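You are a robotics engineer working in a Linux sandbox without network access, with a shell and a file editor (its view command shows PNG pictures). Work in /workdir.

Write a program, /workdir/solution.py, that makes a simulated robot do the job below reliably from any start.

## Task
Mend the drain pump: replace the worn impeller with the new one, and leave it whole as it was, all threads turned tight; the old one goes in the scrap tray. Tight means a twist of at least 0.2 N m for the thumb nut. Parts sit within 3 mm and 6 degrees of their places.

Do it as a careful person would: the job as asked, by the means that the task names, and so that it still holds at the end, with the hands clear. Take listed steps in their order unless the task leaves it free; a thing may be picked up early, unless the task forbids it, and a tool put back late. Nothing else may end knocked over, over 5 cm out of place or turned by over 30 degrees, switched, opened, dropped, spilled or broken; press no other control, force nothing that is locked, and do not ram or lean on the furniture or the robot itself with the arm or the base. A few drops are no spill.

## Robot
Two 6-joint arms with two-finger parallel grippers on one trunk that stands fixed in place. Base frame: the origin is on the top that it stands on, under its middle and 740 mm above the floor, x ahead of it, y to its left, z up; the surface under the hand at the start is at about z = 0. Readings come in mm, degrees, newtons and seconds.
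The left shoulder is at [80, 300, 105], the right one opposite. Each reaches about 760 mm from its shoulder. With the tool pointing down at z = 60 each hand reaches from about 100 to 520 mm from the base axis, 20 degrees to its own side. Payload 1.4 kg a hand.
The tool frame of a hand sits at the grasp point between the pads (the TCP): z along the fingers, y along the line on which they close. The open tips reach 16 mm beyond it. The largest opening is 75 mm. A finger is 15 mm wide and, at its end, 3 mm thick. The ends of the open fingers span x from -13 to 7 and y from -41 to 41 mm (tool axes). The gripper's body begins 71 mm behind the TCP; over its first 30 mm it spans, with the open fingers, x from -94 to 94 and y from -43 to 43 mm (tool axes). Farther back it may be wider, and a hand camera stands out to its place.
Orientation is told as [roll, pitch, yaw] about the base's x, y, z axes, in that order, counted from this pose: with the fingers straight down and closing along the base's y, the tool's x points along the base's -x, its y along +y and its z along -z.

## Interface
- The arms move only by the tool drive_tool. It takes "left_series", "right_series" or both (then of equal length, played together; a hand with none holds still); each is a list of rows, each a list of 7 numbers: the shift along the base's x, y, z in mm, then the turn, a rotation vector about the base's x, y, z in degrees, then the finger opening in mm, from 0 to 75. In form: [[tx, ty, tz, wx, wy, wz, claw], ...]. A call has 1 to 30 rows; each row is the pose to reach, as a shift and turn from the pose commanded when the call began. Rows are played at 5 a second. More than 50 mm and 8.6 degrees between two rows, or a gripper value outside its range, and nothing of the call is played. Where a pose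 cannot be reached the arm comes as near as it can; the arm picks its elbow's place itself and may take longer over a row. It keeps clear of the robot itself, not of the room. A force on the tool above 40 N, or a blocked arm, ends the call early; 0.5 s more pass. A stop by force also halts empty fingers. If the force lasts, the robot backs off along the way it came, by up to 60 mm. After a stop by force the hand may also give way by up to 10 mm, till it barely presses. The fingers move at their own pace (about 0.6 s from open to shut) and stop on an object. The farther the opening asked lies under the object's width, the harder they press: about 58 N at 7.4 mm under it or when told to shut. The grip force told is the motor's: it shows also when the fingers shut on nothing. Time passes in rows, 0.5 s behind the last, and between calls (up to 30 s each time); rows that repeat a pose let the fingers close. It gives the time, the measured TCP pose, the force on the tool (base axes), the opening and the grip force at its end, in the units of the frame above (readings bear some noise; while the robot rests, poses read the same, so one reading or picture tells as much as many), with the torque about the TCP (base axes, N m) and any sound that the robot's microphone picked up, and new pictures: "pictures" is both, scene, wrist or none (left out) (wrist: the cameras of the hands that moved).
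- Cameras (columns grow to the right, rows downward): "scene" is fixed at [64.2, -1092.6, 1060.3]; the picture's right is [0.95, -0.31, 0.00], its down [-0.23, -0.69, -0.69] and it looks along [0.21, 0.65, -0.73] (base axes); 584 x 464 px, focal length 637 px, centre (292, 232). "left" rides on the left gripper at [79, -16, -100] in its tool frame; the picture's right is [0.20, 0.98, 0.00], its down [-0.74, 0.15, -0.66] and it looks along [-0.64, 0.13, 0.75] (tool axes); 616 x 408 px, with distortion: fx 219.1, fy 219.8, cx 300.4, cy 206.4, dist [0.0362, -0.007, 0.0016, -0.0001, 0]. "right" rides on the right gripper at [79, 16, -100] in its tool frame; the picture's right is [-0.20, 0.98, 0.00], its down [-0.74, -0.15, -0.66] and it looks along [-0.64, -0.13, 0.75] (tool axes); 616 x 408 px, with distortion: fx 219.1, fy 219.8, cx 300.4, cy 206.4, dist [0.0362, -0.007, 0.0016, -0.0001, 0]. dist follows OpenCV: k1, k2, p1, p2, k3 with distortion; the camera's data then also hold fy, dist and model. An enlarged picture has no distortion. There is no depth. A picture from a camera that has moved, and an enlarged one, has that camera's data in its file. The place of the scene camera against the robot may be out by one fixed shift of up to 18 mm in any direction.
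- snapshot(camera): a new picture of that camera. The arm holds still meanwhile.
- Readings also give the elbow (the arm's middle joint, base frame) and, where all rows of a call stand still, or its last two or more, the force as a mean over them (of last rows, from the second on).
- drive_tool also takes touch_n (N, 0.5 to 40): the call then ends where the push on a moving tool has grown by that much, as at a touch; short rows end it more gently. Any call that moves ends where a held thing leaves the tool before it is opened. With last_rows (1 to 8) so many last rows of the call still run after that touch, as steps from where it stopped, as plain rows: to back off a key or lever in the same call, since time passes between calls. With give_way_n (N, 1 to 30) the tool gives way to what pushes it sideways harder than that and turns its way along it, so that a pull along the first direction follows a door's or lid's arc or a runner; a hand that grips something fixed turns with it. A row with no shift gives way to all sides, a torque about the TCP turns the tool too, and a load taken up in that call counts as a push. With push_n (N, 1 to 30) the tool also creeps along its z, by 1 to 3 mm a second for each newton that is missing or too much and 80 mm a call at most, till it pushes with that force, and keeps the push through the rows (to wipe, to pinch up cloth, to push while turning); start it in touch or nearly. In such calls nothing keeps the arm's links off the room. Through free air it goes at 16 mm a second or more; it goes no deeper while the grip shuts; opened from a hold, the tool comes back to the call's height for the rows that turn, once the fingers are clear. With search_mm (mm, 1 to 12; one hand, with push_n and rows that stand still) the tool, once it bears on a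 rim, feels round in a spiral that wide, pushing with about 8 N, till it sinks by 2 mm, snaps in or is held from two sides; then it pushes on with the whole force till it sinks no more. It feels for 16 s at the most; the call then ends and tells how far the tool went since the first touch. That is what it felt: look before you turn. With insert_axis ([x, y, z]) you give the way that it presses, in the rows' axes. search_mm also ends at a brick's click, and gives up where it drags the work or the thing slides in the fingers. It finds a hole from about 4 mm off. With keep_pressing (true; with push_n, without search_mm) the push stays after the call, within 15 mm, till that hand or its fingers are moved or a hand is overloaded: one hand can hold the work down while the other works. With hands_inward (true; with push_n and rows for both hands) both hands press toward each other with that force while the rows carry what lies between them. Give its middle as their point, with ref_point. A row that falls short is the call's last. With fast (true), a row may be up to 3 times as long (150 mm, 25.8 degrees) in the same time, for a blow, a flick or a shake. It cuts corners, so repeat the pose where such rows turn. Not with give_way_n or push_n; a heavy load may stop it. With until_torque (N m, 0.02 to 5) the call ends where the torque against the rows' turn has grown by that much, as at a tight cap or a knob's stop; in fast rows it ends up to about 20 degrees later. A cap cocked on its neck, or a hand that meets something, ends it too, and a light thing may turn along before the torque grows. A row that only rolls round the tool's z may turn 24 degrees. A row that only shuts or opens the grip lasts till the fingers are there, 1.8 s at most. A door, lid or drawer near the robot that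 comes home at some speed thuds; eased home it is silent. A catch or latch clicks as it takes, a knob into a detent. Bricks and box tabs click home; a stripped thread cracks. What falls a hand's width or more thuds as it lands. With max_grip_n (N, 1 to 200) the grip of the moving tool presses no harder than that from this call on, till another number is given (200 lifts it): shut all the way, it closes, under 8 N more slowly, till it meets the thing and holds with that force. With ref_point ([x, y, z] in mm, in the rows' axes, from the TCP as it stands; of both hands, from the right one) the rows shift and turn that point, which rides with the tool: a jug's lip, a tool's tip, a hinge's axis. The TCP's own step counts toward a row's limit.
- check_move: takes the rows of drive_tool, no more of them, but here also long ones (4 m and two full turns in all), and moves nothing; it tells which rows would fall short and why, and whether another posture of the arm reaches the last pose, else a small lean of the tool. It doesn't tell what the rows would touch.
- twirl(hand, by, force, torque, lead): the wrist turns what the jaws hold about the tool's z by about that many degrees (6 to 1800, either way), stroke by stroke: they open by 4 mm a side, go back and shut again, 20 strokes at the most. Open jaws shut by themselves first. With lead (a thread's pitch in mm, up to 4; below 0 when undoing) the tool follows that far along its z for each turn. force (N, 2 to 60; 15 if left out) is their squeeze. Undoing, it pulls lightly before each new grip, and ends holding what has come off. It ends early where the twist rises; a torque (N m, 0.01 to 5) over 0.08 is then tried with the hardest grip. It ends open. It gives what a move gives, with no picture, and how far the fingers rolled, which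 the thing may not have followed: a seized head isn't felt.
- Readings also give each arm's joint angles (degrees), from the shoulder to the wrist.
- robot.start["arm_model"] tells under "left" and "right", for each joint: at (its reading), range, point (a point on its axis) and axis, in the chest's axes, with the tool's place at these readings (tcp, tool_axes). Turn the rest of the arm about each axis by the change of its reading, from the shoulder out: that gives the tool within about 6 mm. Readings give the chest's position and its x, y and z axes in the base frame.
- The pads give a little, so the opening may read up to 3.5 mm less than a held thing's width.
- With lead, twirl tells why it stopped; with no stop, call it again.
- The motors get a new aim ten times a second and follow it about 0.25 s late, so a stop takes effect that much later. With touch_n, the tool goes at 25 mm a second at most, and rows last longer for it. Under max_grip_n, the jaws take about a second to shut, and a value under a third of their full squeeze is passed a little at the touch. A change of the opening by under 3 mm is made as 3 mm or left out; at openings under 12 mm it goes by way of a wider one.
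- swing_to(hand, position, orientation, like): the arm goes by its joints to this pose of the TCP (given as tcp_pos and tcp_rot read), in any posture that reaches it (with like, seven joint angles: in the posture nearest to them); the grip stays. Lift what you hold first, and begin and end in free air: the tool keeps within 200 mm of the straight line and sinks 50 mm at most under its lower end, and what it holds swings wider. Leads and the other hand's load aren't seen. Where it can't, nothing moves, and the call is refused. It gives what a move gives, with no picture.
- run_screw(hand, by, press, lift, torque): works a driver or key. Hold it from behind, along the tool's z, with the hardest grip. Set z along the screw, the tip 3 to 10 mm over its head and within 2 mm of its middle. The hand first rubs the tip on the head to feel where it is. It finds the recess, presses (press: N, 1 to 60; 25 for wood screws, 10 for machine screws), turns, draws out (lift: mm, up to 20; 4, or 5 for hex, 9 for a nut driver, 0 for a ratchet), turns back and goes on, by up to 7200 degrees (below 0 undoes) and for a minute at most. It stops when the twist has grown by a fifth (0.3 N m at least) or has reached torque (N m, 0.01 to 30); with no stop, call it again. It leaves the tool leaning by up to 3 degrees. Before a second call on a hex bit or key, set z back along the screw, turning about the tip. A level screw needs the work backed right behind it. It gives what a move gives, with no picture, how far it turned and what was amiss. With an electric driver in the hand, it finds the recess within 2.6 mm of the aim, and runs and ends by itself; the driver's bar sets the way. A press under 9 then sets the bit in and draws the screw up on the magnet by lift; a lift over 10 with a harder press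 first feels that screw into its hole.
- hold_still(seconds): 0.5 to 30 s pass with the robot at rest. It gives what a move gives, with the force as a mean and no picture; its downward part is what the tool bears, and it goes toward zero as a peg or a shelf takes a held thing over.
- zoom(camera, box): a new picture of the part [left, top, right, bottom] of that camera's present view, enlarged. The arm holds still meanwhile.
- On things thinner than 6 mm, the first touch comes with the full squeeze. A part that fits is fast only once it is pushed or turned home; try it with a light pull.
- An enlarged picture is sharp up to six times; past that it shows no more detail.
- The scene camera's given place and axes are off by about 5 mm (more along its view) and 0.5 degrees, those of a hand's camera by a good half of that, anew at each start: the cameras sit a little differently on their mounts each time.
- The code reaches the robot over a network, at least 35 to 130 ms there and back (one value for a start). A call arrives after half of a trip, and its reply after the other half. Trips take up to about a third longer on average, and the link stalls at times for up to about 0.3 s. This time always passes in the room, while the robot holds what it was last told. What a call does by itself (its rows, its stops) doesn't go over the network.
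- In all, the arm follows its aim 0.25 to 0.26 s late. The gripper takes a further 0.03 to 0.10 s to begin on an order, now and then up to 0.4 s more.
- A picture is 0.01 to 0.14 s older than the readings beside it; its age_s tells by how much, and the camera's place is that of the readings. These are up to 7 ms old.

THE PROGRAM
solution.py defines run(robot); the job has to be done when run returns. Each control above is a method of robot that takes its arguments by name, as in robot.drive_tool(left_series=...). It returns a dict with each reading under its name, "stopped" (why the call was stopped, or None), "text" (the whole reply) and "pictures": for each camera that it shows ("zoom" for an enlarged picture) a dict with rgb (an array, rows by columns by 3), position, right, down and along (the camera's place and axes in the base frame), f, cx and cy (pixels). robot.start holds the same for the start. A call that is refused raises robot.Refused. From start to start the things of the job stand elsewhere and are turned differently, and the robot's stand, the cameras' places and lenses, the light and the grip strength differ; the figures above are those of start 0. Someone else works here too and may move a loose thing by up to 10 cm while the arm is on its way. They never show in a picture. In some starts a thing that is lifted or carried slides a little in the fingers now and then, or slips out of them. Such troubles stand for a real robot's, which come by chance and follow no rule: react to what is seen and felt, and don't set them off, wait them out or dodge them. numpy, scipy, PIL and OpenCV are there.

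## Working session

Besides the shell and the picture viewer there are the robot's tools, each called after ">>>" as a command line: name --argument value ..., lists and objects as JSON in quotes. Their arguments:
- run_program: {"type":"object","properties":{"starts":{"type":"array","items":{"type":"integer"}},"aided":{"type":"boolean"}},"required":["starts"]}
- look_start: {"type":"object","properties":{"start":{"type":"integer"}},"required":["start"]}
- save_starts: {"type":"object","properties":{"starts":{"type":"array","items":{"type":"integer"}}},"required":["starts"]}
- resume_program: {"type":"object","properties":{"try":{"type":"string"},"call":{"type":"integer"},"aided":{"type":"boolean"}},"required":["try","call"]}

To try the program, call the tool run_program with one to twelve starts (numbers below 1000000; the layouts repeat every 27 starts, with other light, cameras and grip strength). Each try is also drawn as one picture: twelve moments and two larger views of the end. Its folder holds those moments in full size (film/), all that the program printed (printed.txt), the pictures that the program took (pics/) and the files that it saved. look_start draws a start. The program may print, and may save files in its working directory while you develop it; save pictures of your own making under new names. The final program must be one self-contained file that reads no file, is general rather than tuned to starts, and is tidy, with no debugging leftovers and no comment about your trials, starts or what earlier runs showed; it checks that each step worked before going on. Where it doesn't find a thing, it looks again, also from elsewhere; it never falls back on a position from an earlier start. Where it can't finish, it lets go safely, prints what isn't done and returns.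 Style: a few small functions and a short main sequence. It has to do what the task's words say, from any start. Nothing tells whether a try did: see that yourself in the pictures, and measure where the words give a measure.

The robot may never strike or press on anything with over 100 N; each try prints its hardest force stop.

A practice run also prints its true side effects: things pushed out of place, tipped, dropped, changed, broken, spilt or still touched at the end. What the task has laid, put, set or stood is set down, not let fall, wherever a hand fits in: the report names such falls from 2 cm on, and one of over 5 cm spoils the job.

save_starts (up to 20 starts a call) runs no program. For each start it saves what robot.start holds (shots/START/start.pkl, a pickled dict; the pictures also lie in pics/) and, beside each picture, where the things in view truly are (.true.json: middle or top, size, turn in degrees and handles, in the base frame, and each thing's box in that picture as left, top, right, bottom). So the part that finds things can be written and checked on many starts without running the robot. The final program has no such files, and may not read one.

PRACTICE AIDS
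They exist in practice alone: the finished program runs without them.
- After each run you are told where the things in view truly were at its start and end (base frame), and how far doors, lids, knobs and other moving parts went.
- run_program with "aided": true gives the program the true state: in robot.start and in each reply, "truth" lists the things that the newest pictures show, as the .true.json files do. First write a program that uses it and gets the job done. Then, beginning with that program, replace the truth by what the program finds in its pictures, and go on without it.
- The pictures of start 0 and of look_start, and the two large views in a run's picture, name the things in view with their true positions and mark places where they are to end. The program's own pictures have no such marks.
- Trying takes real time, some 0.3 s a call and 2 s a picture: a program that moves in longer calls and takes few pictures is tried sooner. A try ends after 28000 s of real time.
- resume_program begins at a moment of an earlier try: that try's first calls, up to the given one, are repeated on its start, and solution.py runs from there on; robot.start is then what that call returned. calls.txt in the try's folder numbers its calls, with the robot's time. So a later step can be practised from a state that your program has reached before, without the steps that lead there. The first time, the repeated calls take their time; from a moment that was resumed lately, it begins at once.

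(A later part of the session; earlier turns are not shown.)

View /tmp/m0.png

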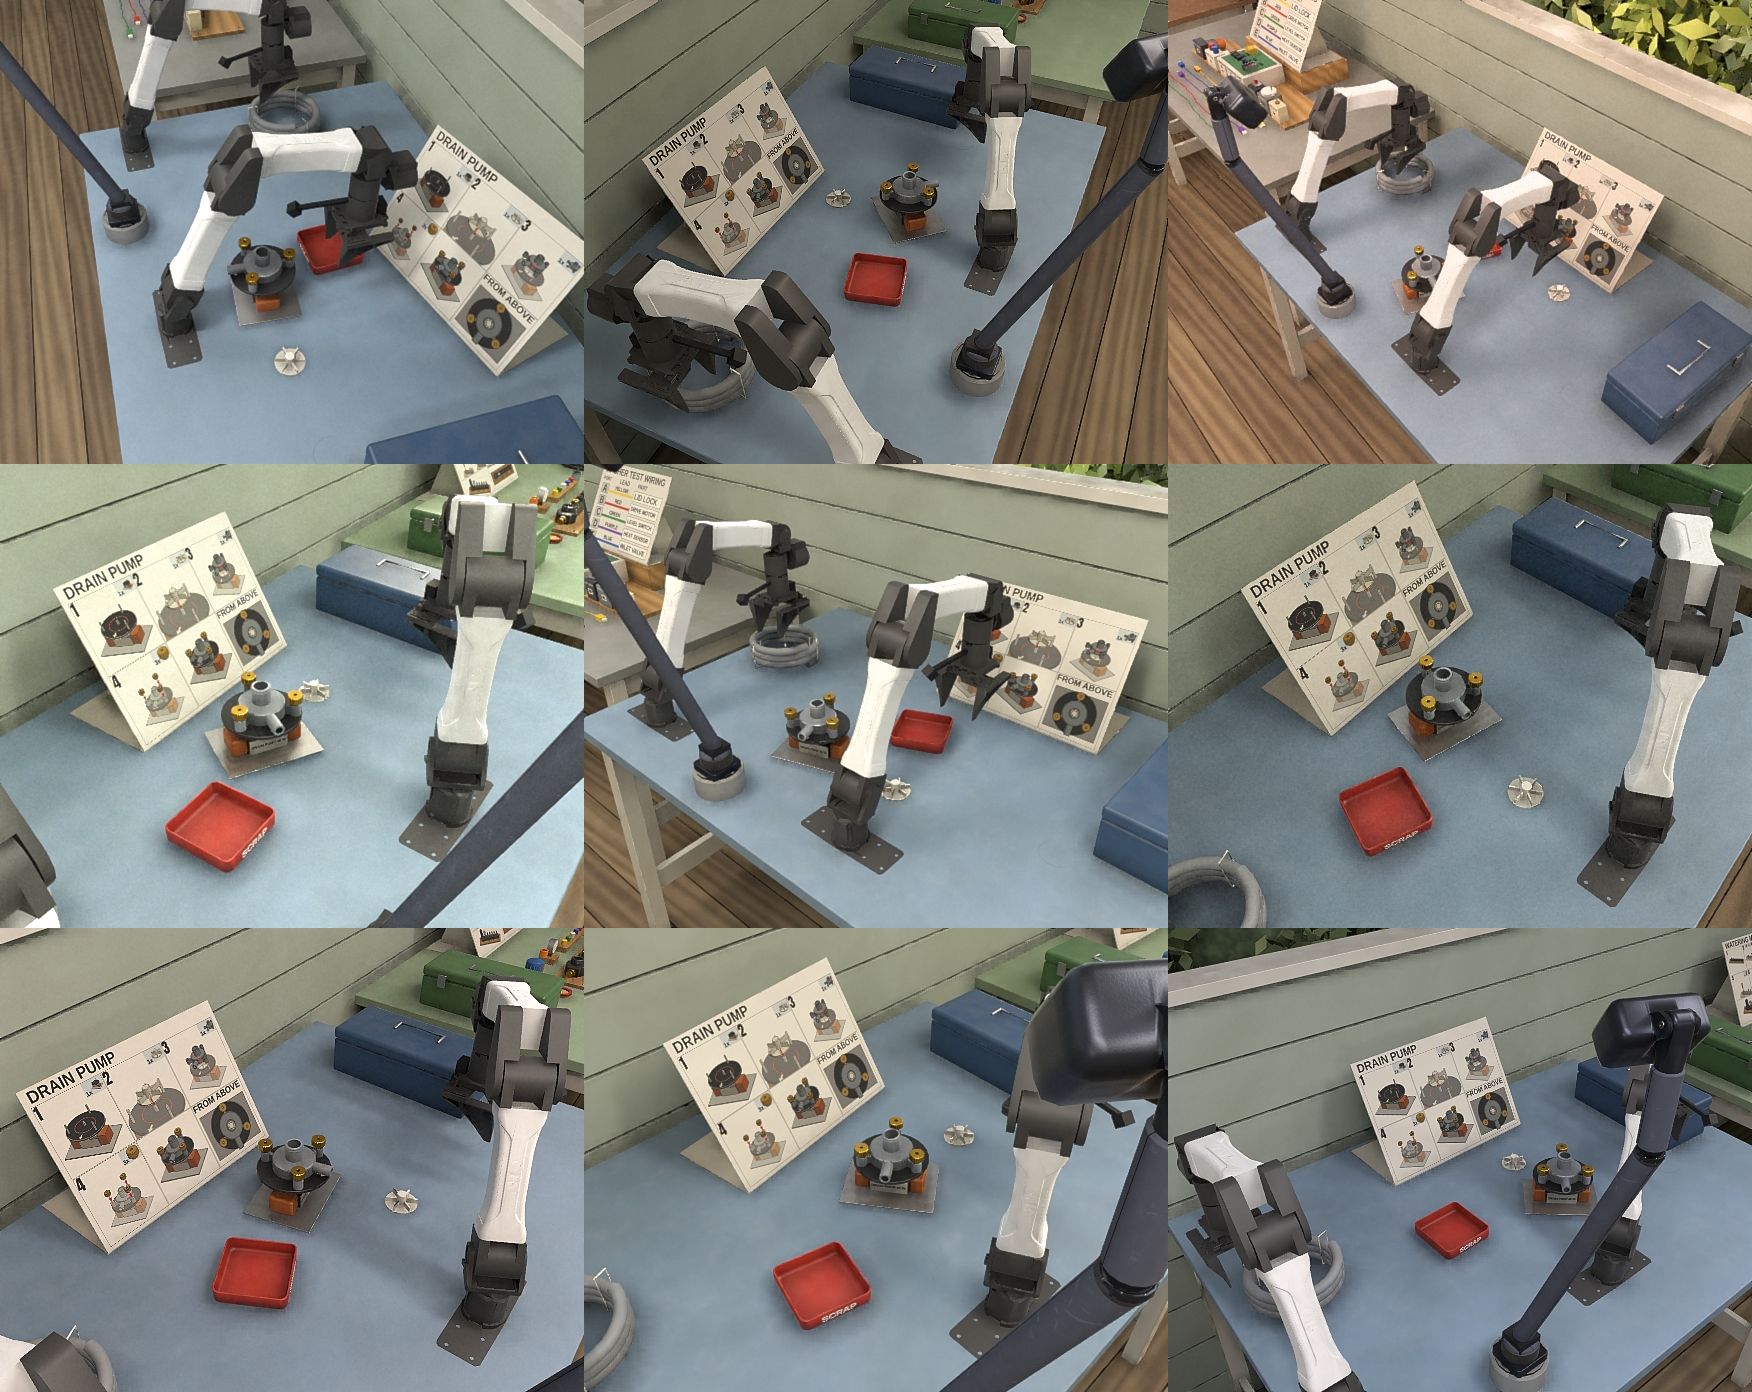

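```bash
cd /workdir; cat > tab.py <<'E'
import json,pickle,numpy as np
for s in range(40):
    T={}
    for c in('scene','left','right'):
        for x in json.load(open(f'shots/{s}/pics/000_{c}.true.json'))['things']:
            T[x['name']]=x
    st=pickle.load(open(f'shots/{s}/start.pkl','rb'))
    def f(n):
        x=T.get(n)
        return '%4d %4d %4d'%(x['centre'][0],x['centre'][1],x['yaw']) if x else '      -       '
    print('%2d'%s,'pump',f('drain pump motor'),'|imp',f('new impeller'),'|tray',f('scrap tray'),'|leaf',f('leaflet'),'|hose',f('coiled drain hose'),'|case',f('tool case'),'|L',np.round(st['left_tcp_pos']),'R',np.round(st['right_tcp_pos']), set(T)-{'drain pump motor','new impeller','scrap tray','leaflet','coiled drain hose','tool case','thumb nut','pump cover','pump scrap'} or '')
E
python3 tab.py
```

```text
 0 pump  253 -267  -95 |imp  254 -454 -139 |tray  424 -205  -88 |leaf  663 -375  -76 |hose  460  260  -90 |case       -        |L [396. 295. 113.] R [ 398. -296.  119.] 
 1 pump  290 -362  -47 |imp  466 -344 -158 |tray       -        |leaf       -        |hose  460  210  -90 |case  470 -830   -2 |L [396. 295. 112.] R [ 188. -625.  117.] 
 2 pump  216 -115  -18 |imp  479 -357 -171 |tray  430  -73  -22 |leaf  676 -241  -90 |hose  460  310  -90 |case  470 -730   -2 |L [397. 294. 108.] R [ 399. -295.  119.] 
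 3 pump  387 -258 -119 |imp  402 -433   -9 |tray  310  -64  -87 |leaf       -        |hose  410  260  -90 |case  420 -780   -2 |L [397. 295. 118.] R [ 160. -542.  124.] 
 4 pump  215  -66  -72 |imp  215 -278  -96 |tray  402 -202  113 |leaf  681 -319  -89 |hose  460  310  -90 |case  470 -730   -2 |L [397. 295. 114.] R [ 396. -296.  120.] 
 5 pump  456 -314 -106 |imp  245 -280   28 |tray  395  -99 -111 |leaf       -        |hose  460  210  -90 |case  470 -830   -2 |L [396. 295. 114.] R [ 188. -629.  118.] 
 6 pump  455 -342  -77 |imp  282 -441   29 |tray       -        |leaf       -        |hose  460  210  -90 |case  470 -830   -2 |L [397. 295. 113.] R [ 185. -624.  121.] 
 7 pump  379 -368 -144 |imp  382 -564  -25 |tray  285 -120 -104 |leaf       -        |hose  460  210  -90 |case  470 -830   -2 |L [398. 294. 114.] R [ 164. -542.  127.] 
 8 pump  290 -397 -130 |imp  457 -404   27 |tray  344 -122  -88 |leaf       -        |hose  410  210  -90 |case  420 -830   -2 |L [398. 295. 113.] R [ 188. -629.  123.] 
 9 pump  210  -64  -57 |imp  433   -3  -50 |tray  379  191 -116 |leaf  630 -126  -79 |hose  410  460  -90 |case  420 -580   -2 |L [396. 296. 113.] R [ 397. -296.  120.] 
10 pump  302  135   21 |imp  458  190  178 |tray  224  -88  -29 |leaf  379  359   -2 |hose       -        |case       -        |L [388. 220. 124.] R [ 398. -296.  126.] 
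11 pump  389 -287  -89 |imp  415 -478  -22 |tray  365  -61  -81 |leaf  708 -359  -94 |hose  460  210  -90 |case       -        |L [395. 295. 120.] R [ 398. -290.  122.] {'worn impeller'}
12 pump  240  -88  -55 |imp  366 -333  -79 |tray  475  -25  -69 |leaf  692 -130  -96 |hose  460  410  -90 |case  470 -630   -2 |L [398. 295. 118.] R [ 398. -295.  128.] 
13 pump  202   23 -162 |imp  167 -186  140 |tray  425  126 -120 |leaf  425 -332 -126 |hose  686  247 -135 |case  -42 -495  -47 |L [393. 295. 119.] R [ 307. -296.  125.] 
14 pump  368 -318 -118 |imp  419 -577  163 |tray  307 -112 -121 |leaf       -        |hose  460  210  -90 |case  470 -830   -2 |L [399. 295. 108.] R [ 161. -539.  125.] 
15 pump  211 -102  -82 |imp  243 -465 -163 |tray  387 -217  -20 |leaf  600 -229  -86 |hose  360  310  -90 |case  370 -730   -2 |L [392. 296. 117.] R [ 394. -295.  123.] {'worn impeller'}
16 pump  234  -61   17 |imp  458  137  107 |tray  302  163   19 |leaf  382  382    2 |hose       -        |case       -        |L [394. 295. 115.] R [ 397. -295.  119.] 
17 pump  329 -281  -96 |imp  310 -444  -39 |tray  397  -58  -94 |leaf  622 -405 -102 |hose  460  210  -90 |case       -        |L [397. 294. 118.] R [ 385. -221.  125.] 
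18 pump  238 -155  -87 |imp  360 -432  119 |tray  441 -242  107 |leaf  672 -241  -90 |hose  410  310  -90 |case  420 -730   -2 |L [398. 295. 122.] R [ 399. -296.  126.] 
19 pump  345 -144 -149 |imp  300   79  113 |tray  567   34   97 |leaf  352 -363 -179 |hose       -        |case       -        |L [397. 295. 115.] R [ 393. -217.  121.] {'worn impeller'}
20 pump  316 -333 -137 |imp  333 -496   73 |tray  341  -94  -59 |leaf  670 -339  -79 |hose  460  210  -90 |case       -        |L [398. 295. 114.] R [ 393. -295.  120.] {'worn impeller'}
21 pump  353  137   -2 |imp  342  -22  -67 |tray  160  101  -23 |leaf  458  343   -4 |hose       -        |case       -        |L [388. 221. 120.] R [ 396. -296.  126.] 
22 pump  388 -309 -100 |imp  297 -539 -131 |tray  413 -125  -82 |leaf  635 -284  -87 |hose  460  210  -90 |case       -        |L [395. 295. 118.] R [ 397. -302.  124.] {'worn impeller'}
23 pump  382 -119 -135 |imp  245  -20   56 |tray  330  144 -109 |leaf  431 -352 -135 |hose  686  247 -135 |case       -        |L [397. 295. 113.] R [ 387. -221.  120.] 
24 pump  279   35 -166 |imp  354 -143  116 |tray  560  -76 -176 |leaf  439 -342 -172 |hose       -        |case       -        |L [397. 295. 112.] R [ 387. -221.  119.] 
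25 pump  386 -292  -60 |imp  188 -411  -53 |tray  361  -79 -109 |leaf       -        |hose  360  210  -90 |case  370 -830   -2 |L [398. 295. 110.] R [ 158. -540.  134.] 
26 pump  254  -76  -62 |imp  390 -239   -2 |tray  362  199 -117 |leaf  606   85 -104 |hose  410  460  -90 |case  420 -580   -2 |L [396. 295. 113.] R [ 397. -295.  119.] 
27 pump  253 -267  -95 |imp  254 -454 -139 |tray  424 -205  -88 |leaf  663 -375  -76 |hose  460  260  -90 |case       -        |L [396. 295. 113.] R [ 398. -295.  119.] 
28 pump  290 -362  -47 |imp  466 -344 -158 |tray       -        |leaf       -        |hose  460  210  -90 |case  470 -830   -2 |L [396. 295. 113.] R [ 188. -625.  117.] 
29 pump  216 -115  -18 |imp  479 -357 -171 |tray  430  -73  -22 |leaf  676 -241  -90 |hose  460  310  -90 |case  470 -730   -2 |L [398. 294. 108.] R [ 399. -295.  119.] 
30 pump  387 -258 -119 |imp  402 -433   -9 |tray  310  -64  -87 |leaf       -        |hose  410  260  -90 |case  420 -780   -2 |L [397. 295. 118.] R [ 160. -542.  124.] 
31 pump  215  -66  -72 |imp  215 -278  -96 |tray  402 -202  113 |leaf  681 -319  -89 |hose  460  310  -90 |case  470 -730   -2 |L [397. 295. 114.] R [ 396. -296.  120.] 
32 pump  456 -315 -105 |imp  245 -280   28 |tray  395  -99 -111 |leaf       -        |hose  460  210  -90 |case  470 -830   -2 |L [396. 295. 114.] R [ 190. -628.  117.] 
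33 pump  455 -342  -77 |imp  282 -441   29 |tray       -        |leaf       -        |hose  460  210  -90 |case  470 -830   -2 |L [397. 295. 113.] R [ 185. -624.  121.] 
34 pump  379 -368 -144 |imp  382 -564  -25 |tray  285 -120 -104 |leaf       -        |hose  460  210  -90 |case  470 -830   -2 |L [398. 295. 114.] R [ 164. -542.  127.] 
35 pump  290 -397 -130 |imp  457 -404   27 |tray  344 -122  -88 |leaf       -        |hose  410  210  -90 |case  420 -830   -2 |L [398. 295. 113.] R [ 188. -629.  125.] 
36 pump  210  -64  -57 |imp  433   -3  -50 |tray  379  191 -116 |leaf  630 -126  -79 |hose  410  460  -90 |case  420 -580   -2 |L [396. 295. 113.] R [ 397. -296.  119.] 
37 pump  302  135   21 |imp  458  190  178 |tray  224  -88  -29 |leaf  379  359   -2 |hose       -        |case       -        |L [388. 219. 124.] R [ 398. -296.  126.] 
38 pump  389 -287  -89 |imp  415 -478  -22 |tray  365  -61  -81 |leaf  708 -359  -94 |hose  460  210  -90 |case       -        |L [395. 295. 120.] R [ 398. -290.  122.] {'worn impeller'}
39 pump  240  -88  -55 |imp  366 -333  -79 |tray  475  -25  -69 |leaf  692 -130  -96 |hose  460  410  -90 |case  470 -630   -2 |L [397. 295. 118.] R [ 399. -295.  128.] 
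```

View /tmp/m1.png

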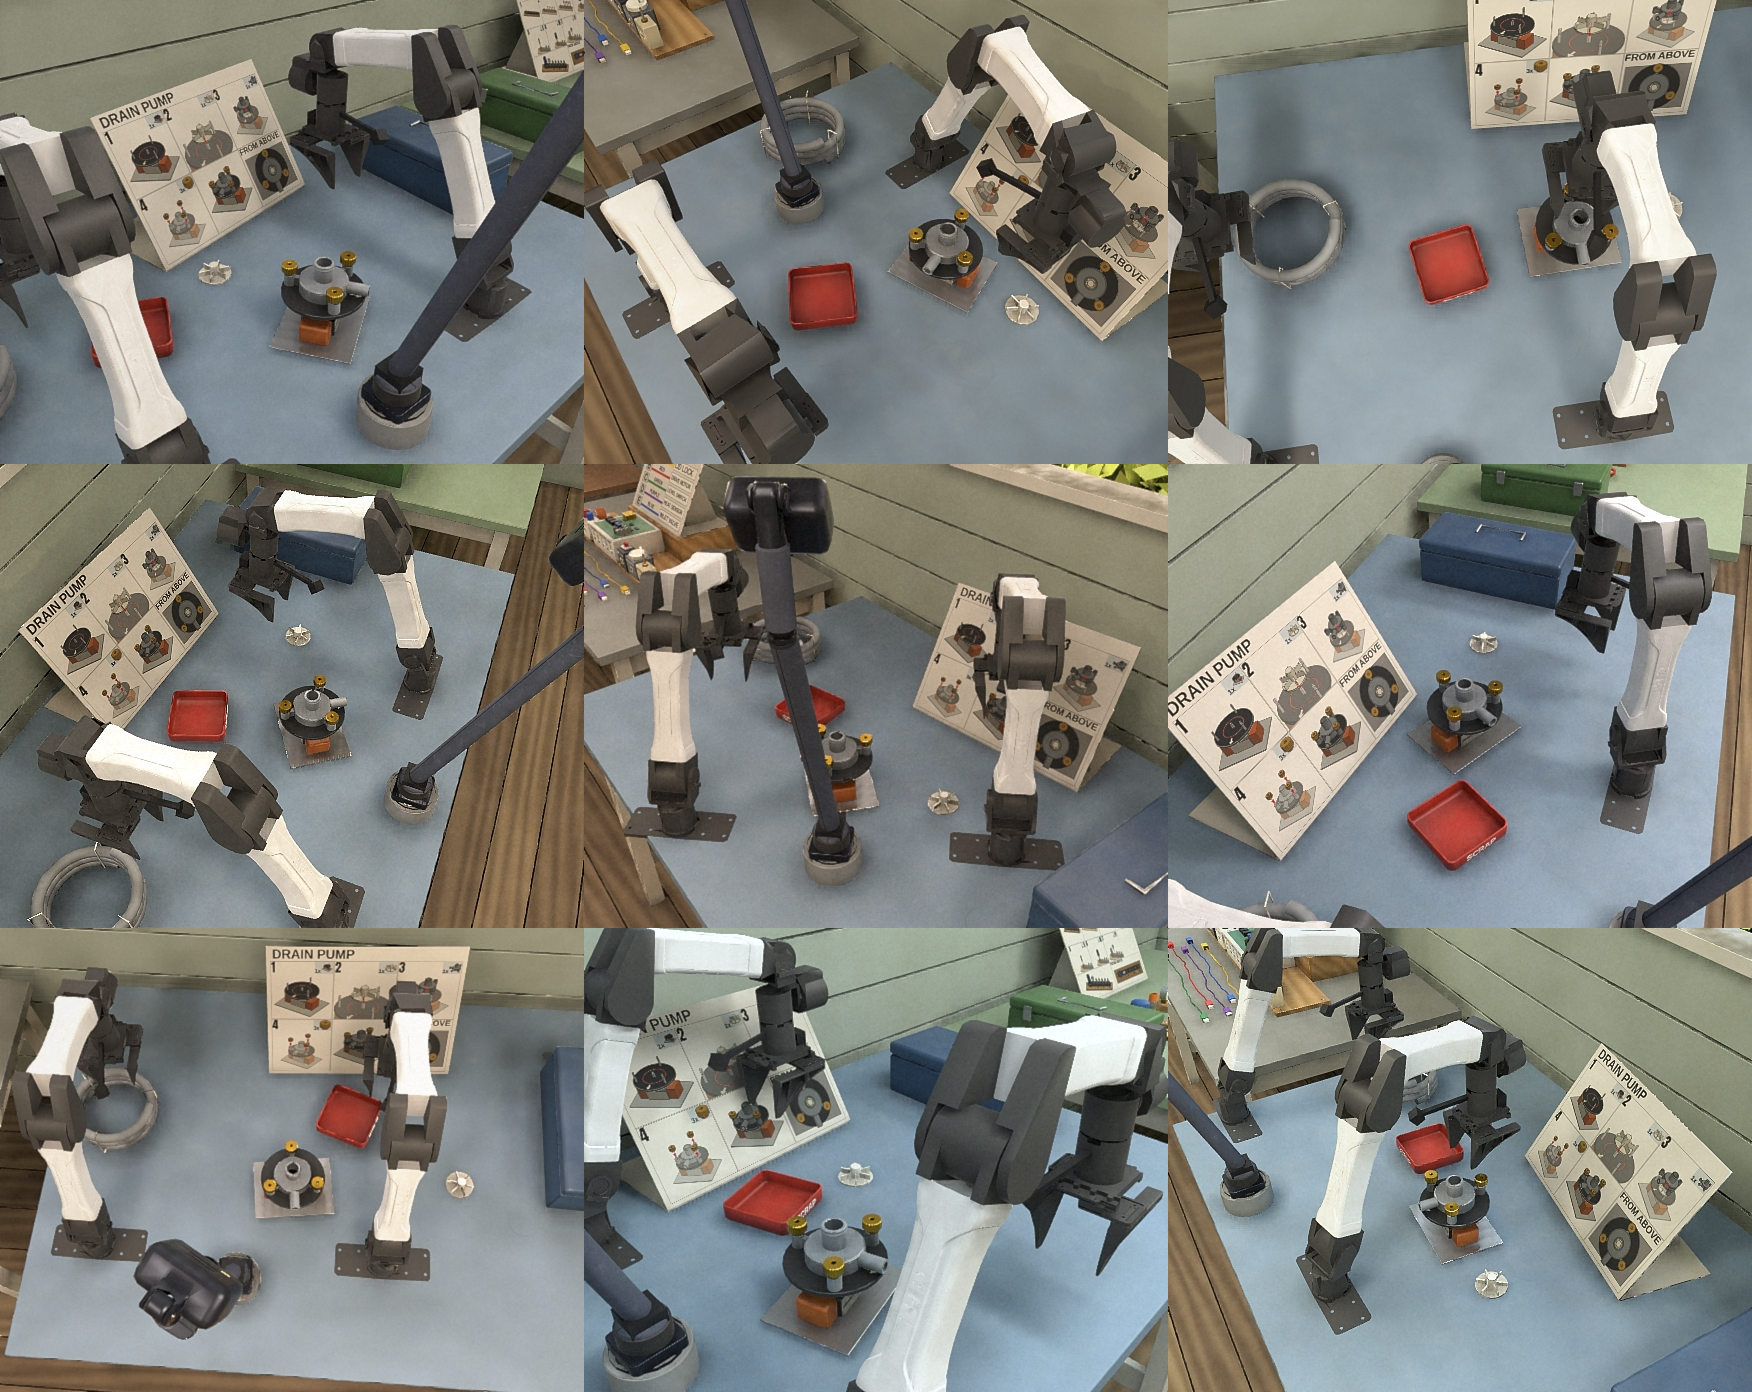

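View /tmp/m2.png

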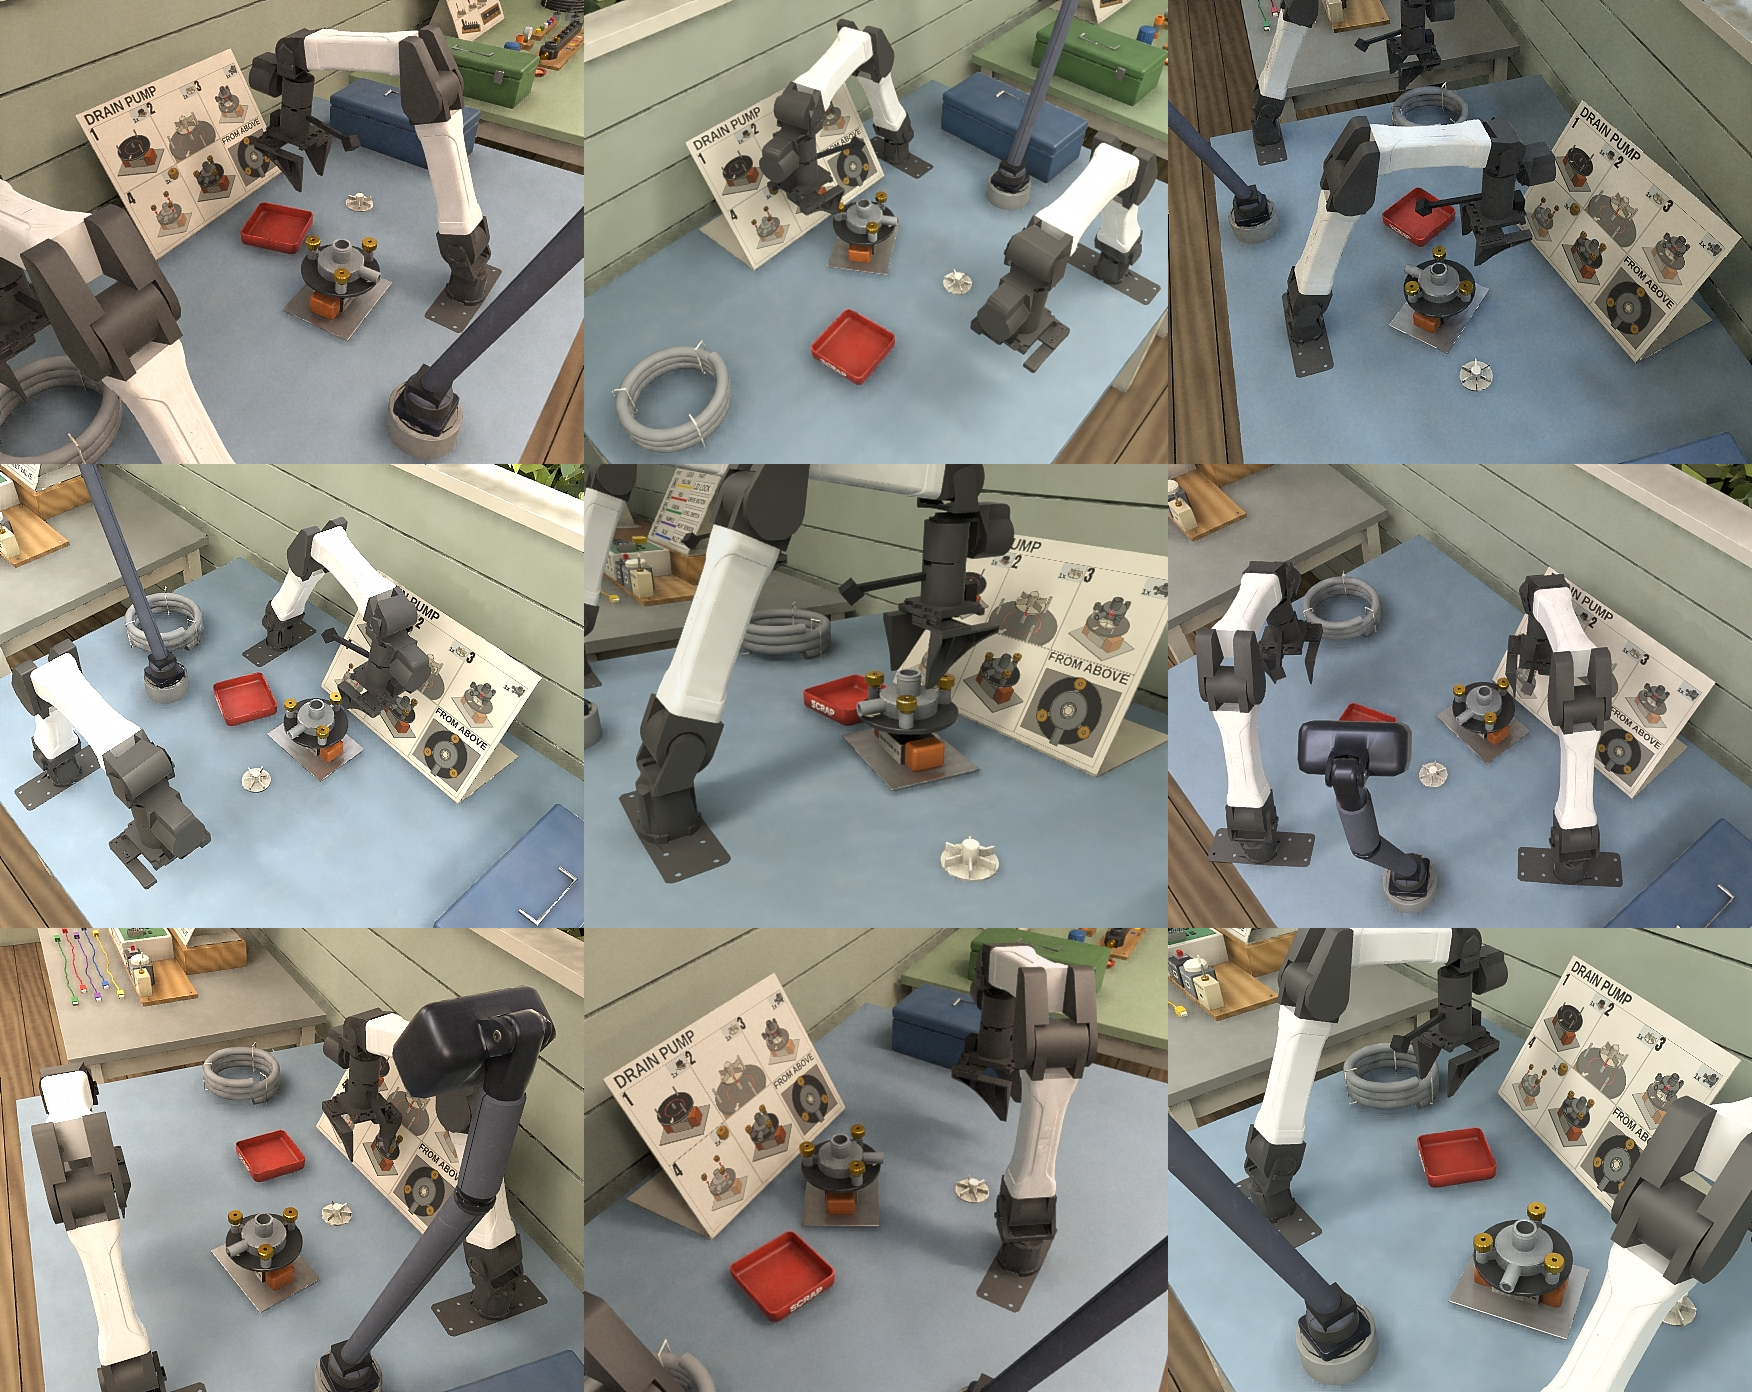

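```bash
cd /workdir; cat > solution.py <<'E'
def run(robot):
    for b in [(50,45,300,290),(65,120,165,200),(130,90,230,170),(190,60,290,140),(110,190,210,270),(170,160,260,230),(210,130,310,210),(200,195,340,315),(290,205,350,250)]:
        r=robot.zoom(camera='scene',box=list(b))
        p=r['pictures']['zoom']
        print({k:(v if k!='rgb' else v.shape) for k,v in p.items()}, r.keys(), r.get('clock'))
    print(dir(robot))
E
```

```text
(no output)
```

>>> run_program --starts '[3]' --aided true

```text
start 3: the program ran to its end; ended at 1 s after 9 calls; force stops 0; side effects: none; picture: runs/004_start3/film.png
truly, at the start (base frame, mm): drain pump motor middle [387.0, -258.0, 51.0], turned -119.0 degrees; new impeller middle [402.0, -433.0, 12.0], turned -9.0 degrees; pump cover middle [384.0, -256.0, 96.0], turned -119.0 degrees; thumb nut middle [436.0, -285.0, 99.0], turned -119.0 degrees; thumb nut middle [386.0, -202.0, 99.0], turned -119.0 degrees; thumb nut middle [339.0, -287.0, 99.0], turned -119.0 degrees; pump scrap top [310.0, -64.0, 4.0], turned -87.0 degrees; coiled drain hose middle [410.0, 260.0, 39.0], turned -90.0 degrees; tool case middle [420.0, -780.0, 58.0], turned -2.0 degrees; scrap tray middle [310.0, -64.0, 14.0], turned -87.0 degrees
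truly, at the end (base frame, mm): drain pump motor middle [387.0, -258.0, 51.0], turned -119.0 degrees; new impeller middle [402.0, -433.0, 12.0], turned -9.0 degrees; pump cover middle [384.0, -256.0, 96.0], turned -119.0 degrees; thumb nut middle [436.0, -285.0, 99.0], turned -119.0 degrees; thumb nut middle [386.0, -202.0, 99.0], turned -119.0 degrees; thumb nut middle [339.0, -287.0, 99.0], turned -119.0 degrees; pump scrap top [310.0, -64.0, 4.0], turned -87.0 degrees; coiled drain hose middle [410.0, 260.0, 39.0], turned -90.0 degrees; tool case middle [420.0, -780.0, 58.0], turned -2.0 degrees; scrap tray middle [310.0, -64.0, 14.0], turned -87.0 degrees
, 'along': array([ 0.4845, -0.6518, -0.5834]), 'f': 3697.0, 'cx': 593.6, 'cy': 997.6, 'age_s': 0.1, 'rgb': (464, 584, 3)} dict_keys(['stopped', 'text', '5.80 times; it has an f, cx and cy of its own', 'truth', 'pictures']) None
{'position': array([-156.8,  403.5,  726.9]), 'right': array([-0.8026, -0.5965,  0.    ]), 'down': array([-0.348 ,  0.4682, -0.8122]), 'along': array([ 0.4845, -0.6518, -0.5834]), 'f': 3697.0, 'cx': 1057.6, 'cy': 243.6, 'age_s': 0.123, 'rgb': (464, 584, 3)} dict_keys(['stopped', 'text', '5.80 times; it has an f, cx and cy of its own', 'truth', 'pictures']) None
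{'position': array([-156.8,  403.5,  726.9]), 'right': array([-0.8026, -0.5965,  0.    ]), 'down': array([-0.348 ,  0.4682, -0.8122]), 'along': array([ 0.4845, -0.6518, -0.5834]), 'f': 4136.1, 'cx': 791.6, 'cy': 472.1, 'age_s': 0.081, 'rgb': (464, 584, 3)} dict_keys(['stopped', 'text', '6.49 times; it has an f, cx and cy of its own', 'truth', 'pictures']) None
{'position': array([-156.8,  403.5,  726.9]), 'right': array([-0.8026, -0.5965,  0.    ]), 'down': array([-0.348 ,  0.4682, -0.8122]), 'along': array([ 0.4845, -0.6518, -0.5834]), 'f': 3697.0, 'cx': 477.6, 'cy': 591.6, 'age_s': 0.114, 'rgb': (464, 584, 3)} dict_keys(['stopped', 'text', '5.80 times; it has an f, cx and cy of its own', 'truth', 'pictures']) None
{'position': array([-156.8,  403.5,  726.9]), 'right': array([-0.8026, -0.5965,  0.    ]), 'down': array([-0.348 ,  0.4682, -0.8122]), 'along': array([ 0.4845, -0.6518, -0.5834]), 'f': 2464.7, 'cx': 377.1, 'cy': 143.1, 'age_s': 0.081, 'rgb': (464, 584, 3)} dict_keys(['stopped', 'text', '3.87 times; it has an f, cx and cy of its own', 'truth', 'pictures']) None
{'position': array([-156.8,  403.5,  726.9]), 'right': array([-0.8026, -0.5965,  0.    ]), 'down': array([-0.348 ,  0.4682, -0.8122]), 'along': array([ 0.4845, -0.6518, -0.5834]), 'f': 6204.2, 'cx': 19.5, 'cy': 275.8, 'age_s': 0.095, 'rgb': (464, 584, 3)} dict_keys(['stopped', 'text', '9.73 times; it has an f, cx and cy of its own', 'truth', 'pictures']) None
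['Refused', '__class__', '__delattr__', '__dict__', '__dir__', '__doc__', '__eq__', '__firstlineno__', '__format__', '__ge__', '__getattr__', '__getattribute__', '__getstate__', '__gt__', '__hash__', '__init__', '__init_subclass__', '__le__', '__lt__', '__module__', '__ne__', '__new__', '__reduce__', '__reduce_ex__', '__repr__', '__setattr__', '__sizeof__', '__static_attributes__', '__str__', '__subclasshook__', '__weakref__', '_answer', '_n', 'start']
```

```bash
cd /workdir; ls runs/004_start3 runs/004_start3/pics; cat runs/004_start3/calls.txt; python3 -c "
from PIL import Image
import glob
fs=sorted(glob.glob('runs/004_start3/pics/*zoom*.png'))
im=Image.new('RGB',(584*3,464*3))
for i,f in enumerate(fs):
    im.paste(Image.open(f),(584*(i%3),464*(i//3)))
im.save('/tmp/m.png')
"
```

```text
runs/004_start3:
calls.txt
film
film.png
pics
printed.txt
solution.py

runs/004_start3/pics:
000_left.json
000_left.png
000_right.json
000_right.png
000_scene.json
000_scene.png
001_zoom.json
001_zoom.png
002_zoom.json
002_zoom.png
003_zoom.json
003_zoom.png
004_zoom.json
004_zoom.png
005_zoom.json
005_zoom.png
006_zoom.json
006_zoom.png
007_zoom.json
007_zoom.png
008_zoom.json
008_zoom.png
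009_zoom.json
009_zoom.png
1 0.1 s zoom
2 0.2 s zoom
3 0.3 s zoom
4 0.4 s zoom
5 0.5 s zoom
6 0.5 s zoom
7 0.6 s zoom
8 0.7 s zoom
9 0.8 s zoom
```

View /tmp/m.png

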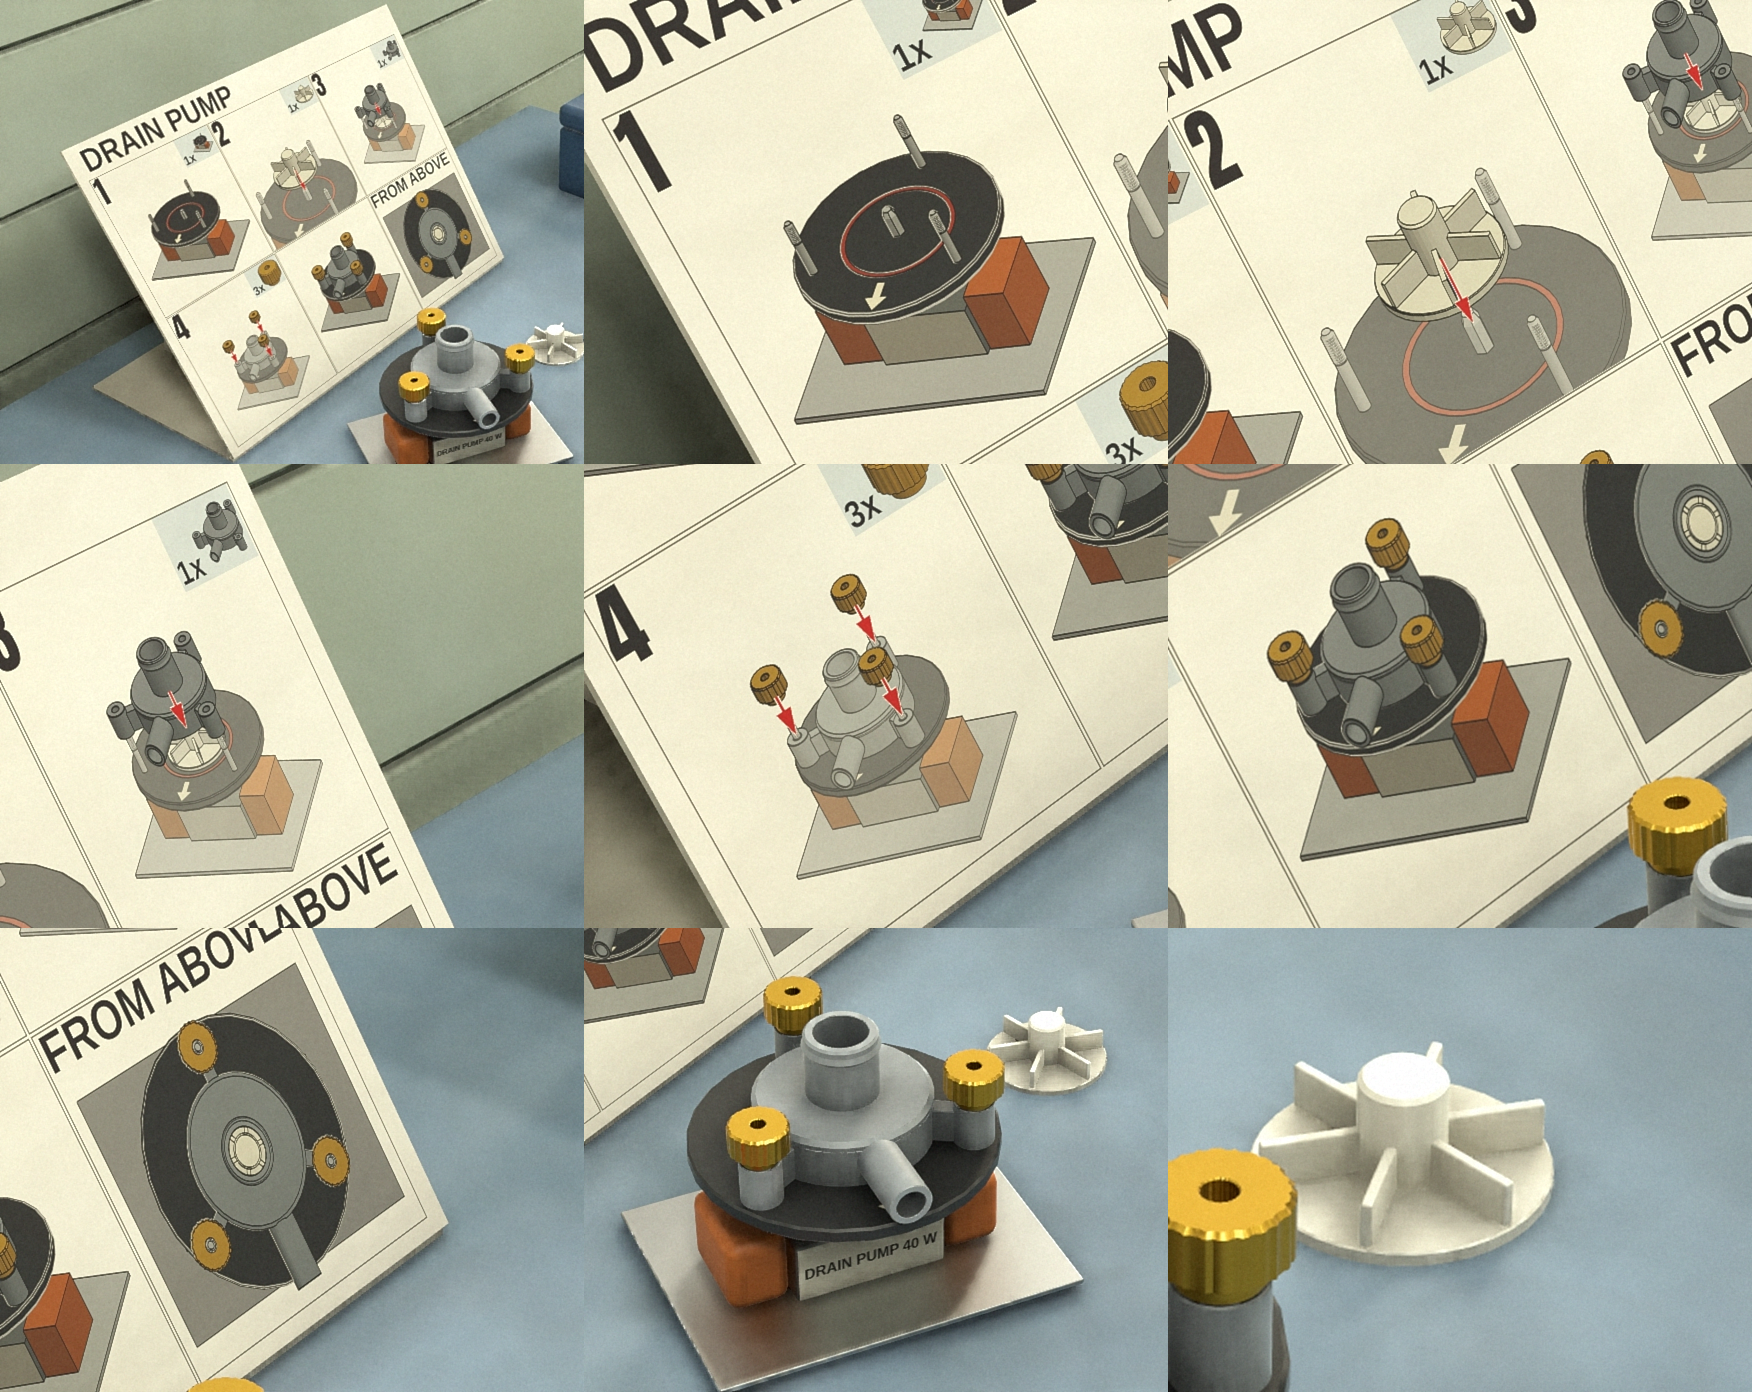

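```bash
cd /workdir; mkdir -p dev; cat > dev/base.py <<'E'
import numpy as np, cv2, pickle
from scipy.spatial.transform import Rotation as Rot
DOWN = np.diag([-1.0, 1.0, -1.0])
def rotv(v): return Rot.from_rotvec(np.radians(v)).as_matrix()
def vrot(R): return np.degrees(Rot.from_matrix(R).as_rotvec())
def rpy(v): return Rot.from_euler('xyz', v, degrees=True).as_matrix() @ DOWN
def attitude(yaw, lean): return rotv([0,0,yaw]) @ rotv([0,-lean,0]) @ DOWN
class A:
    def __init__(s, robot, hand):
        s.robot, s.hand, s.r = robot, hand, robot.start
        s.claw = s.r[hand+'_finger_gap']
        s.claw = min(75, max(0,s.claw))
    def g(s,k): return np.array(s.r[s.hand+'_'+k])
    @property
    def p(s): return s.g('tcp_pos')
    @property
    def R(s): return rpy(s.g('tcp_rot'))
    def show(s,tag=''):
        print(tag,'t',s.r['clock'],'p',s.p,'rot',s.g('tcp_rot'),'F',s.g('force'),'T',s.g('ft_torque'),'gap',s.g('finger_gap'),s.g('gripper_force'),'q',s.g('joint angles'),s.r['stopped'] or '')
    def rows(s,rows,**k):
        s.r = s.robot.drive_tool(**{s.hand+'_series':[[float(x) for x in r] for r in rows]},**k)
        s.claw=rows[-1][6]
        return s.r
    def by(s,d,w=(0,0,0),claw=None,step=25,hold=0,**k):
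        d=np.array(d,float);w=np.array(w,float)
        n=max(1,int(np.ceil(max(np.linalg.norm(d)/step,np.linalg.norm(w)/8))))
        c=s.claw if claw is None else claw
        return s.rows([[*(d*min(1,i/n)),*(w*min(1,i/n)),c] for i in range(1,n+1+hold)],**k)
    def to(s,p,R,**k):
        return s.by(np.array(p)-s.p,vrot(R@s.R.T),**k)
def keep(name,obj):
    pickle.dump(obj,open(name,'wb'))
E
cat > dev/e1.py <<'E'
def run(robot):
    a=A(robot,'right')
    T={x['name']:x for x in robot.start['truth']}
    print(robot.start['truth'])
    a.show()
    a.by([0,0,30]); a.show('up')
    print(a.r['text'])
    tgt=np.array([253,-267,175.]); R=attitude(0,10)
    for i in range(5):
        a.to(tgt,R); a.show('to')
    log=[]
    def pics():
        r=robot.snapshot(camera='right'); log.append((a.r,r))
        print(r['text'])
        for b in ([154,60,462,264],):
            r=robot.zoom(camera='right',box=b); log.append((a.r,r))
    pics()
    for ax in range(3):
        for sgn in (1,-1):
            for i in range(6):
                d=np.zeros(3); d[ax]=sgn*1.0
                a.by(d); a.show(f'{ax} {sgn}')
    print(robot.check_move(right_series=[[0,0,20,0,10,0,75],[100,0,0,0,10,0,75]])['text'])
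    keep('log.pkl',log)
E
cat dev/base.py dev/e1.py > solution.py
```

```text
(no output)
```

>>> run_program --starts '[0]' --aided true

```text
start 0: the program ran to its end; ended at 36 s after 45 calls; force stops 0; side effects: none; picture: runs/005_start0/film.png
truly, at the start (base frame, mm): drain pump motor middle [253.0, -267.0, 51.0], turned -95.0 degrees; new impeller middle [254.0, -454.0, 12.0], turned -139.0 degrees; pump cover middle [249.0, -267.0, 96.0], turned -95.0 degrees; thumb nut middle [309.0, -272.0, 99.0], turned -95.0 degrees; thumb nut middle [230.0, -216.0, 99.0], turned -95.0 degrees; thumb nut middle [220.0, -312.0, 99.0], turned -95.0 degrees; pump scrap top [424.0, -205.0, 4.0], turned -88.0 degrees; coiled drain hose middle [460.0, 260.0, 39.0], turned -90.0 degrees; scrap tray middle [424.0, -205.0, 14.0], turned -88.0 degrees; leaflet middle [663.0, -375.0, 133.0], turned -76.0 degrees
truly, at the end (base frame, mm): drain pump motor middle [253.0, -267.0, 51.0], turned -95.0 degrees; new impeller middle [254.0, -454.0, 12.0], turned -139.0 degrees; pump cover middle [249.0, -267.0, 96.0], turned -95.0 degrees; thumb nut middle [309.0, -272.0, 99.0], turned -95.0 degrees; thumb nut middle [230.0, -216.0, 99.0], turned -95.0 degrees; thumb nut middle [220.0, -312.0, 99.0], turned -95.0 degrees; worn impeller middle [253.0, -267.0, 82.0], turned -95.0 degrees; pump scrap top [424.0, -205.0, 4.0], turned -88.0 degrees; coiled drain hose middle [460.0, 260.0, 39.0], turned -90.0 degrees; scrap tray middle [424.0, -205.0, 14.0], turned -88.0 degrees; leaflet middle [663.0, -375.0, 133.0], turned -76.0 degrees
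0.1 q [  9.6 -14.8   0.  105.4  80.   91.7   9.8] 
1 -1 t 24.9 p [ 251.8 -265.5  173.3] rot [-0.1 -9.5 -0.3] F [0.7 1.4 0.4] T [ 0.01  0.01 -0.05] gap 75.0 0.0 q [  9.4 -14.8   0.  105.3  80.   91.7   9.6] 
1 -1 t 25.7 p [ 251.9 -266.9  173.4] rot [-0.1 -9.5 -0.3] F [0.9 1.1 1.1] T [ 0.03  0.02 -0.05] gap 75.0 0.0 q [  9.1 -14.8   0.  105.4  80.   91.7   9.3] 
2 1 t 26.5 p [ 251.8 -267.   173.4] rot [-0.1 -9.5 -0.3] F [0.4 1.2 0.2] T [ 0.02 -0.02 -0.05] gap 75.0 0.1 q [  9.1 -14.8   0.  105.3  80.   91.7   9.3] 
2 1 t 27.3 p [ 252.  -267.3  173.4] rot [-0.2 -9.5 -0.3] F [-0.8 -0.2 -1.8] T [ 0.01 -0.02 -0.01] gap 75.0 0.1 q [  9.  -14.7   0.  105.3  80.   91.7   9.2] 
2 1 t 28.1 p [ 252.1 -267.6  174.1] rot [-0.2 -9.5 -0.3] F [-1.8  0.2 -2.2] T [ 0.02 -0.09  0.02] gap 75.0 0.1 q [  9.  -14.7   0.  105.2  80.2  91.7   9.2] 
2 1 t 28.9 p [ 251.4 -267.5  175.5] rot [-0.2 -9.5 -0.3] F [-2.5  0.2 -4.2] T [ 0.06 -0.08 -0.02] gap 75.0 0.0 q [  9.  -14.7   0.  104.9  80.5  91.7   9.2] 
2 1 t 29.7 p [ 251.7 -267.4  176. ] rot [-0.1 -9.6 -0.3] F [-1.2 -0.5 -2.7] T [ 0.04 -0.06  0.  ] gap 75.0 0.0 q [  9.  -14.7   0.  104.8  80.5  91.7   9.2] 
2 1 t 30.5 p [ 251.7 -267.4  176. ] rot [-0.1 -9.6 -0.3] F [-1.4  0.5 -2.9] T [ 0.04 -0.04 -0.01] gap 75.0 0.1 q [  9.  -14.7   0.  104.7  80.5  91.7   9.2] 
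2 -1 t 31.4 p [ 251.8 -267.4  176.1] rot [-0.1 -9.6 -0.3] F [-0.6 -1.  -2.3] T [ 0.08 -0.08  0.  ] gap 75.0 0.1 q [  9.1 -14.7   0.  104.7  80.5  91.7   9.2] 
2 -1 t 32.2 p [ 251.8 -267.3  176.1] rot [-0.1 -9.6 -0.3] F [-0.1 -0.6  0. ] T [ 0.03 -0.05  0.01] gap 75.0 0.0 q [  9.1 -14.7   0.  104.7  80.5  91.7   9.2] 
2 -1 t 33.0 p [ 251.8 -267.3  176.1] rot [-0.1 -9.6 -0.3] F [ 0.3 -0.2 -1.8] T [0.01 0.01 0.  ] gap 75.0 0.0 q [  9.1 -14.7   0.  104.7  80.5  91.7   9.2] 
2 -1 t 33.8 p [ 251.8 -267.3  176. ] rot [-0.1 -9.6 -0.3] F [0.4 0.6 0.3] T [ 0.01  0.01 -0.02] gap 75.0 0.2 q [  9.1 -14.8   0.  104.7  80.5  91.7   9.2] 
2 -1 t 34.6 p [ 251.8 -267.7  176. ] rot [-0.1 -9.6 -0.3] F [1.1 0.8 1.1] T [ 0.    0.01 -0.03] gap 75.0 0.0 q [  9.  -14.8   0.  104.8  80.5  91.7   9.1] 
2 -1 t 35.4 p [ 251.1 -267.4  173.9] rot [-0.2 -9.4 -0.3] F [1.5 1.1 2. ] T [ 0.01  0.05 -0.01] gap 75.0 0.0 q [  9.  -14.8   0.  105.3  80.3  91.7   9.2] 
right hand would fall short: row 1, 2 (row 1: joint 4 at its end (1 is at the shoulder); short by 7.0 mm and 3.0 degrees; no clear posture reaches the last pose from here; it does with the tool turned by [15.0, 0.0, 0.0] degrees about the base axes)
```

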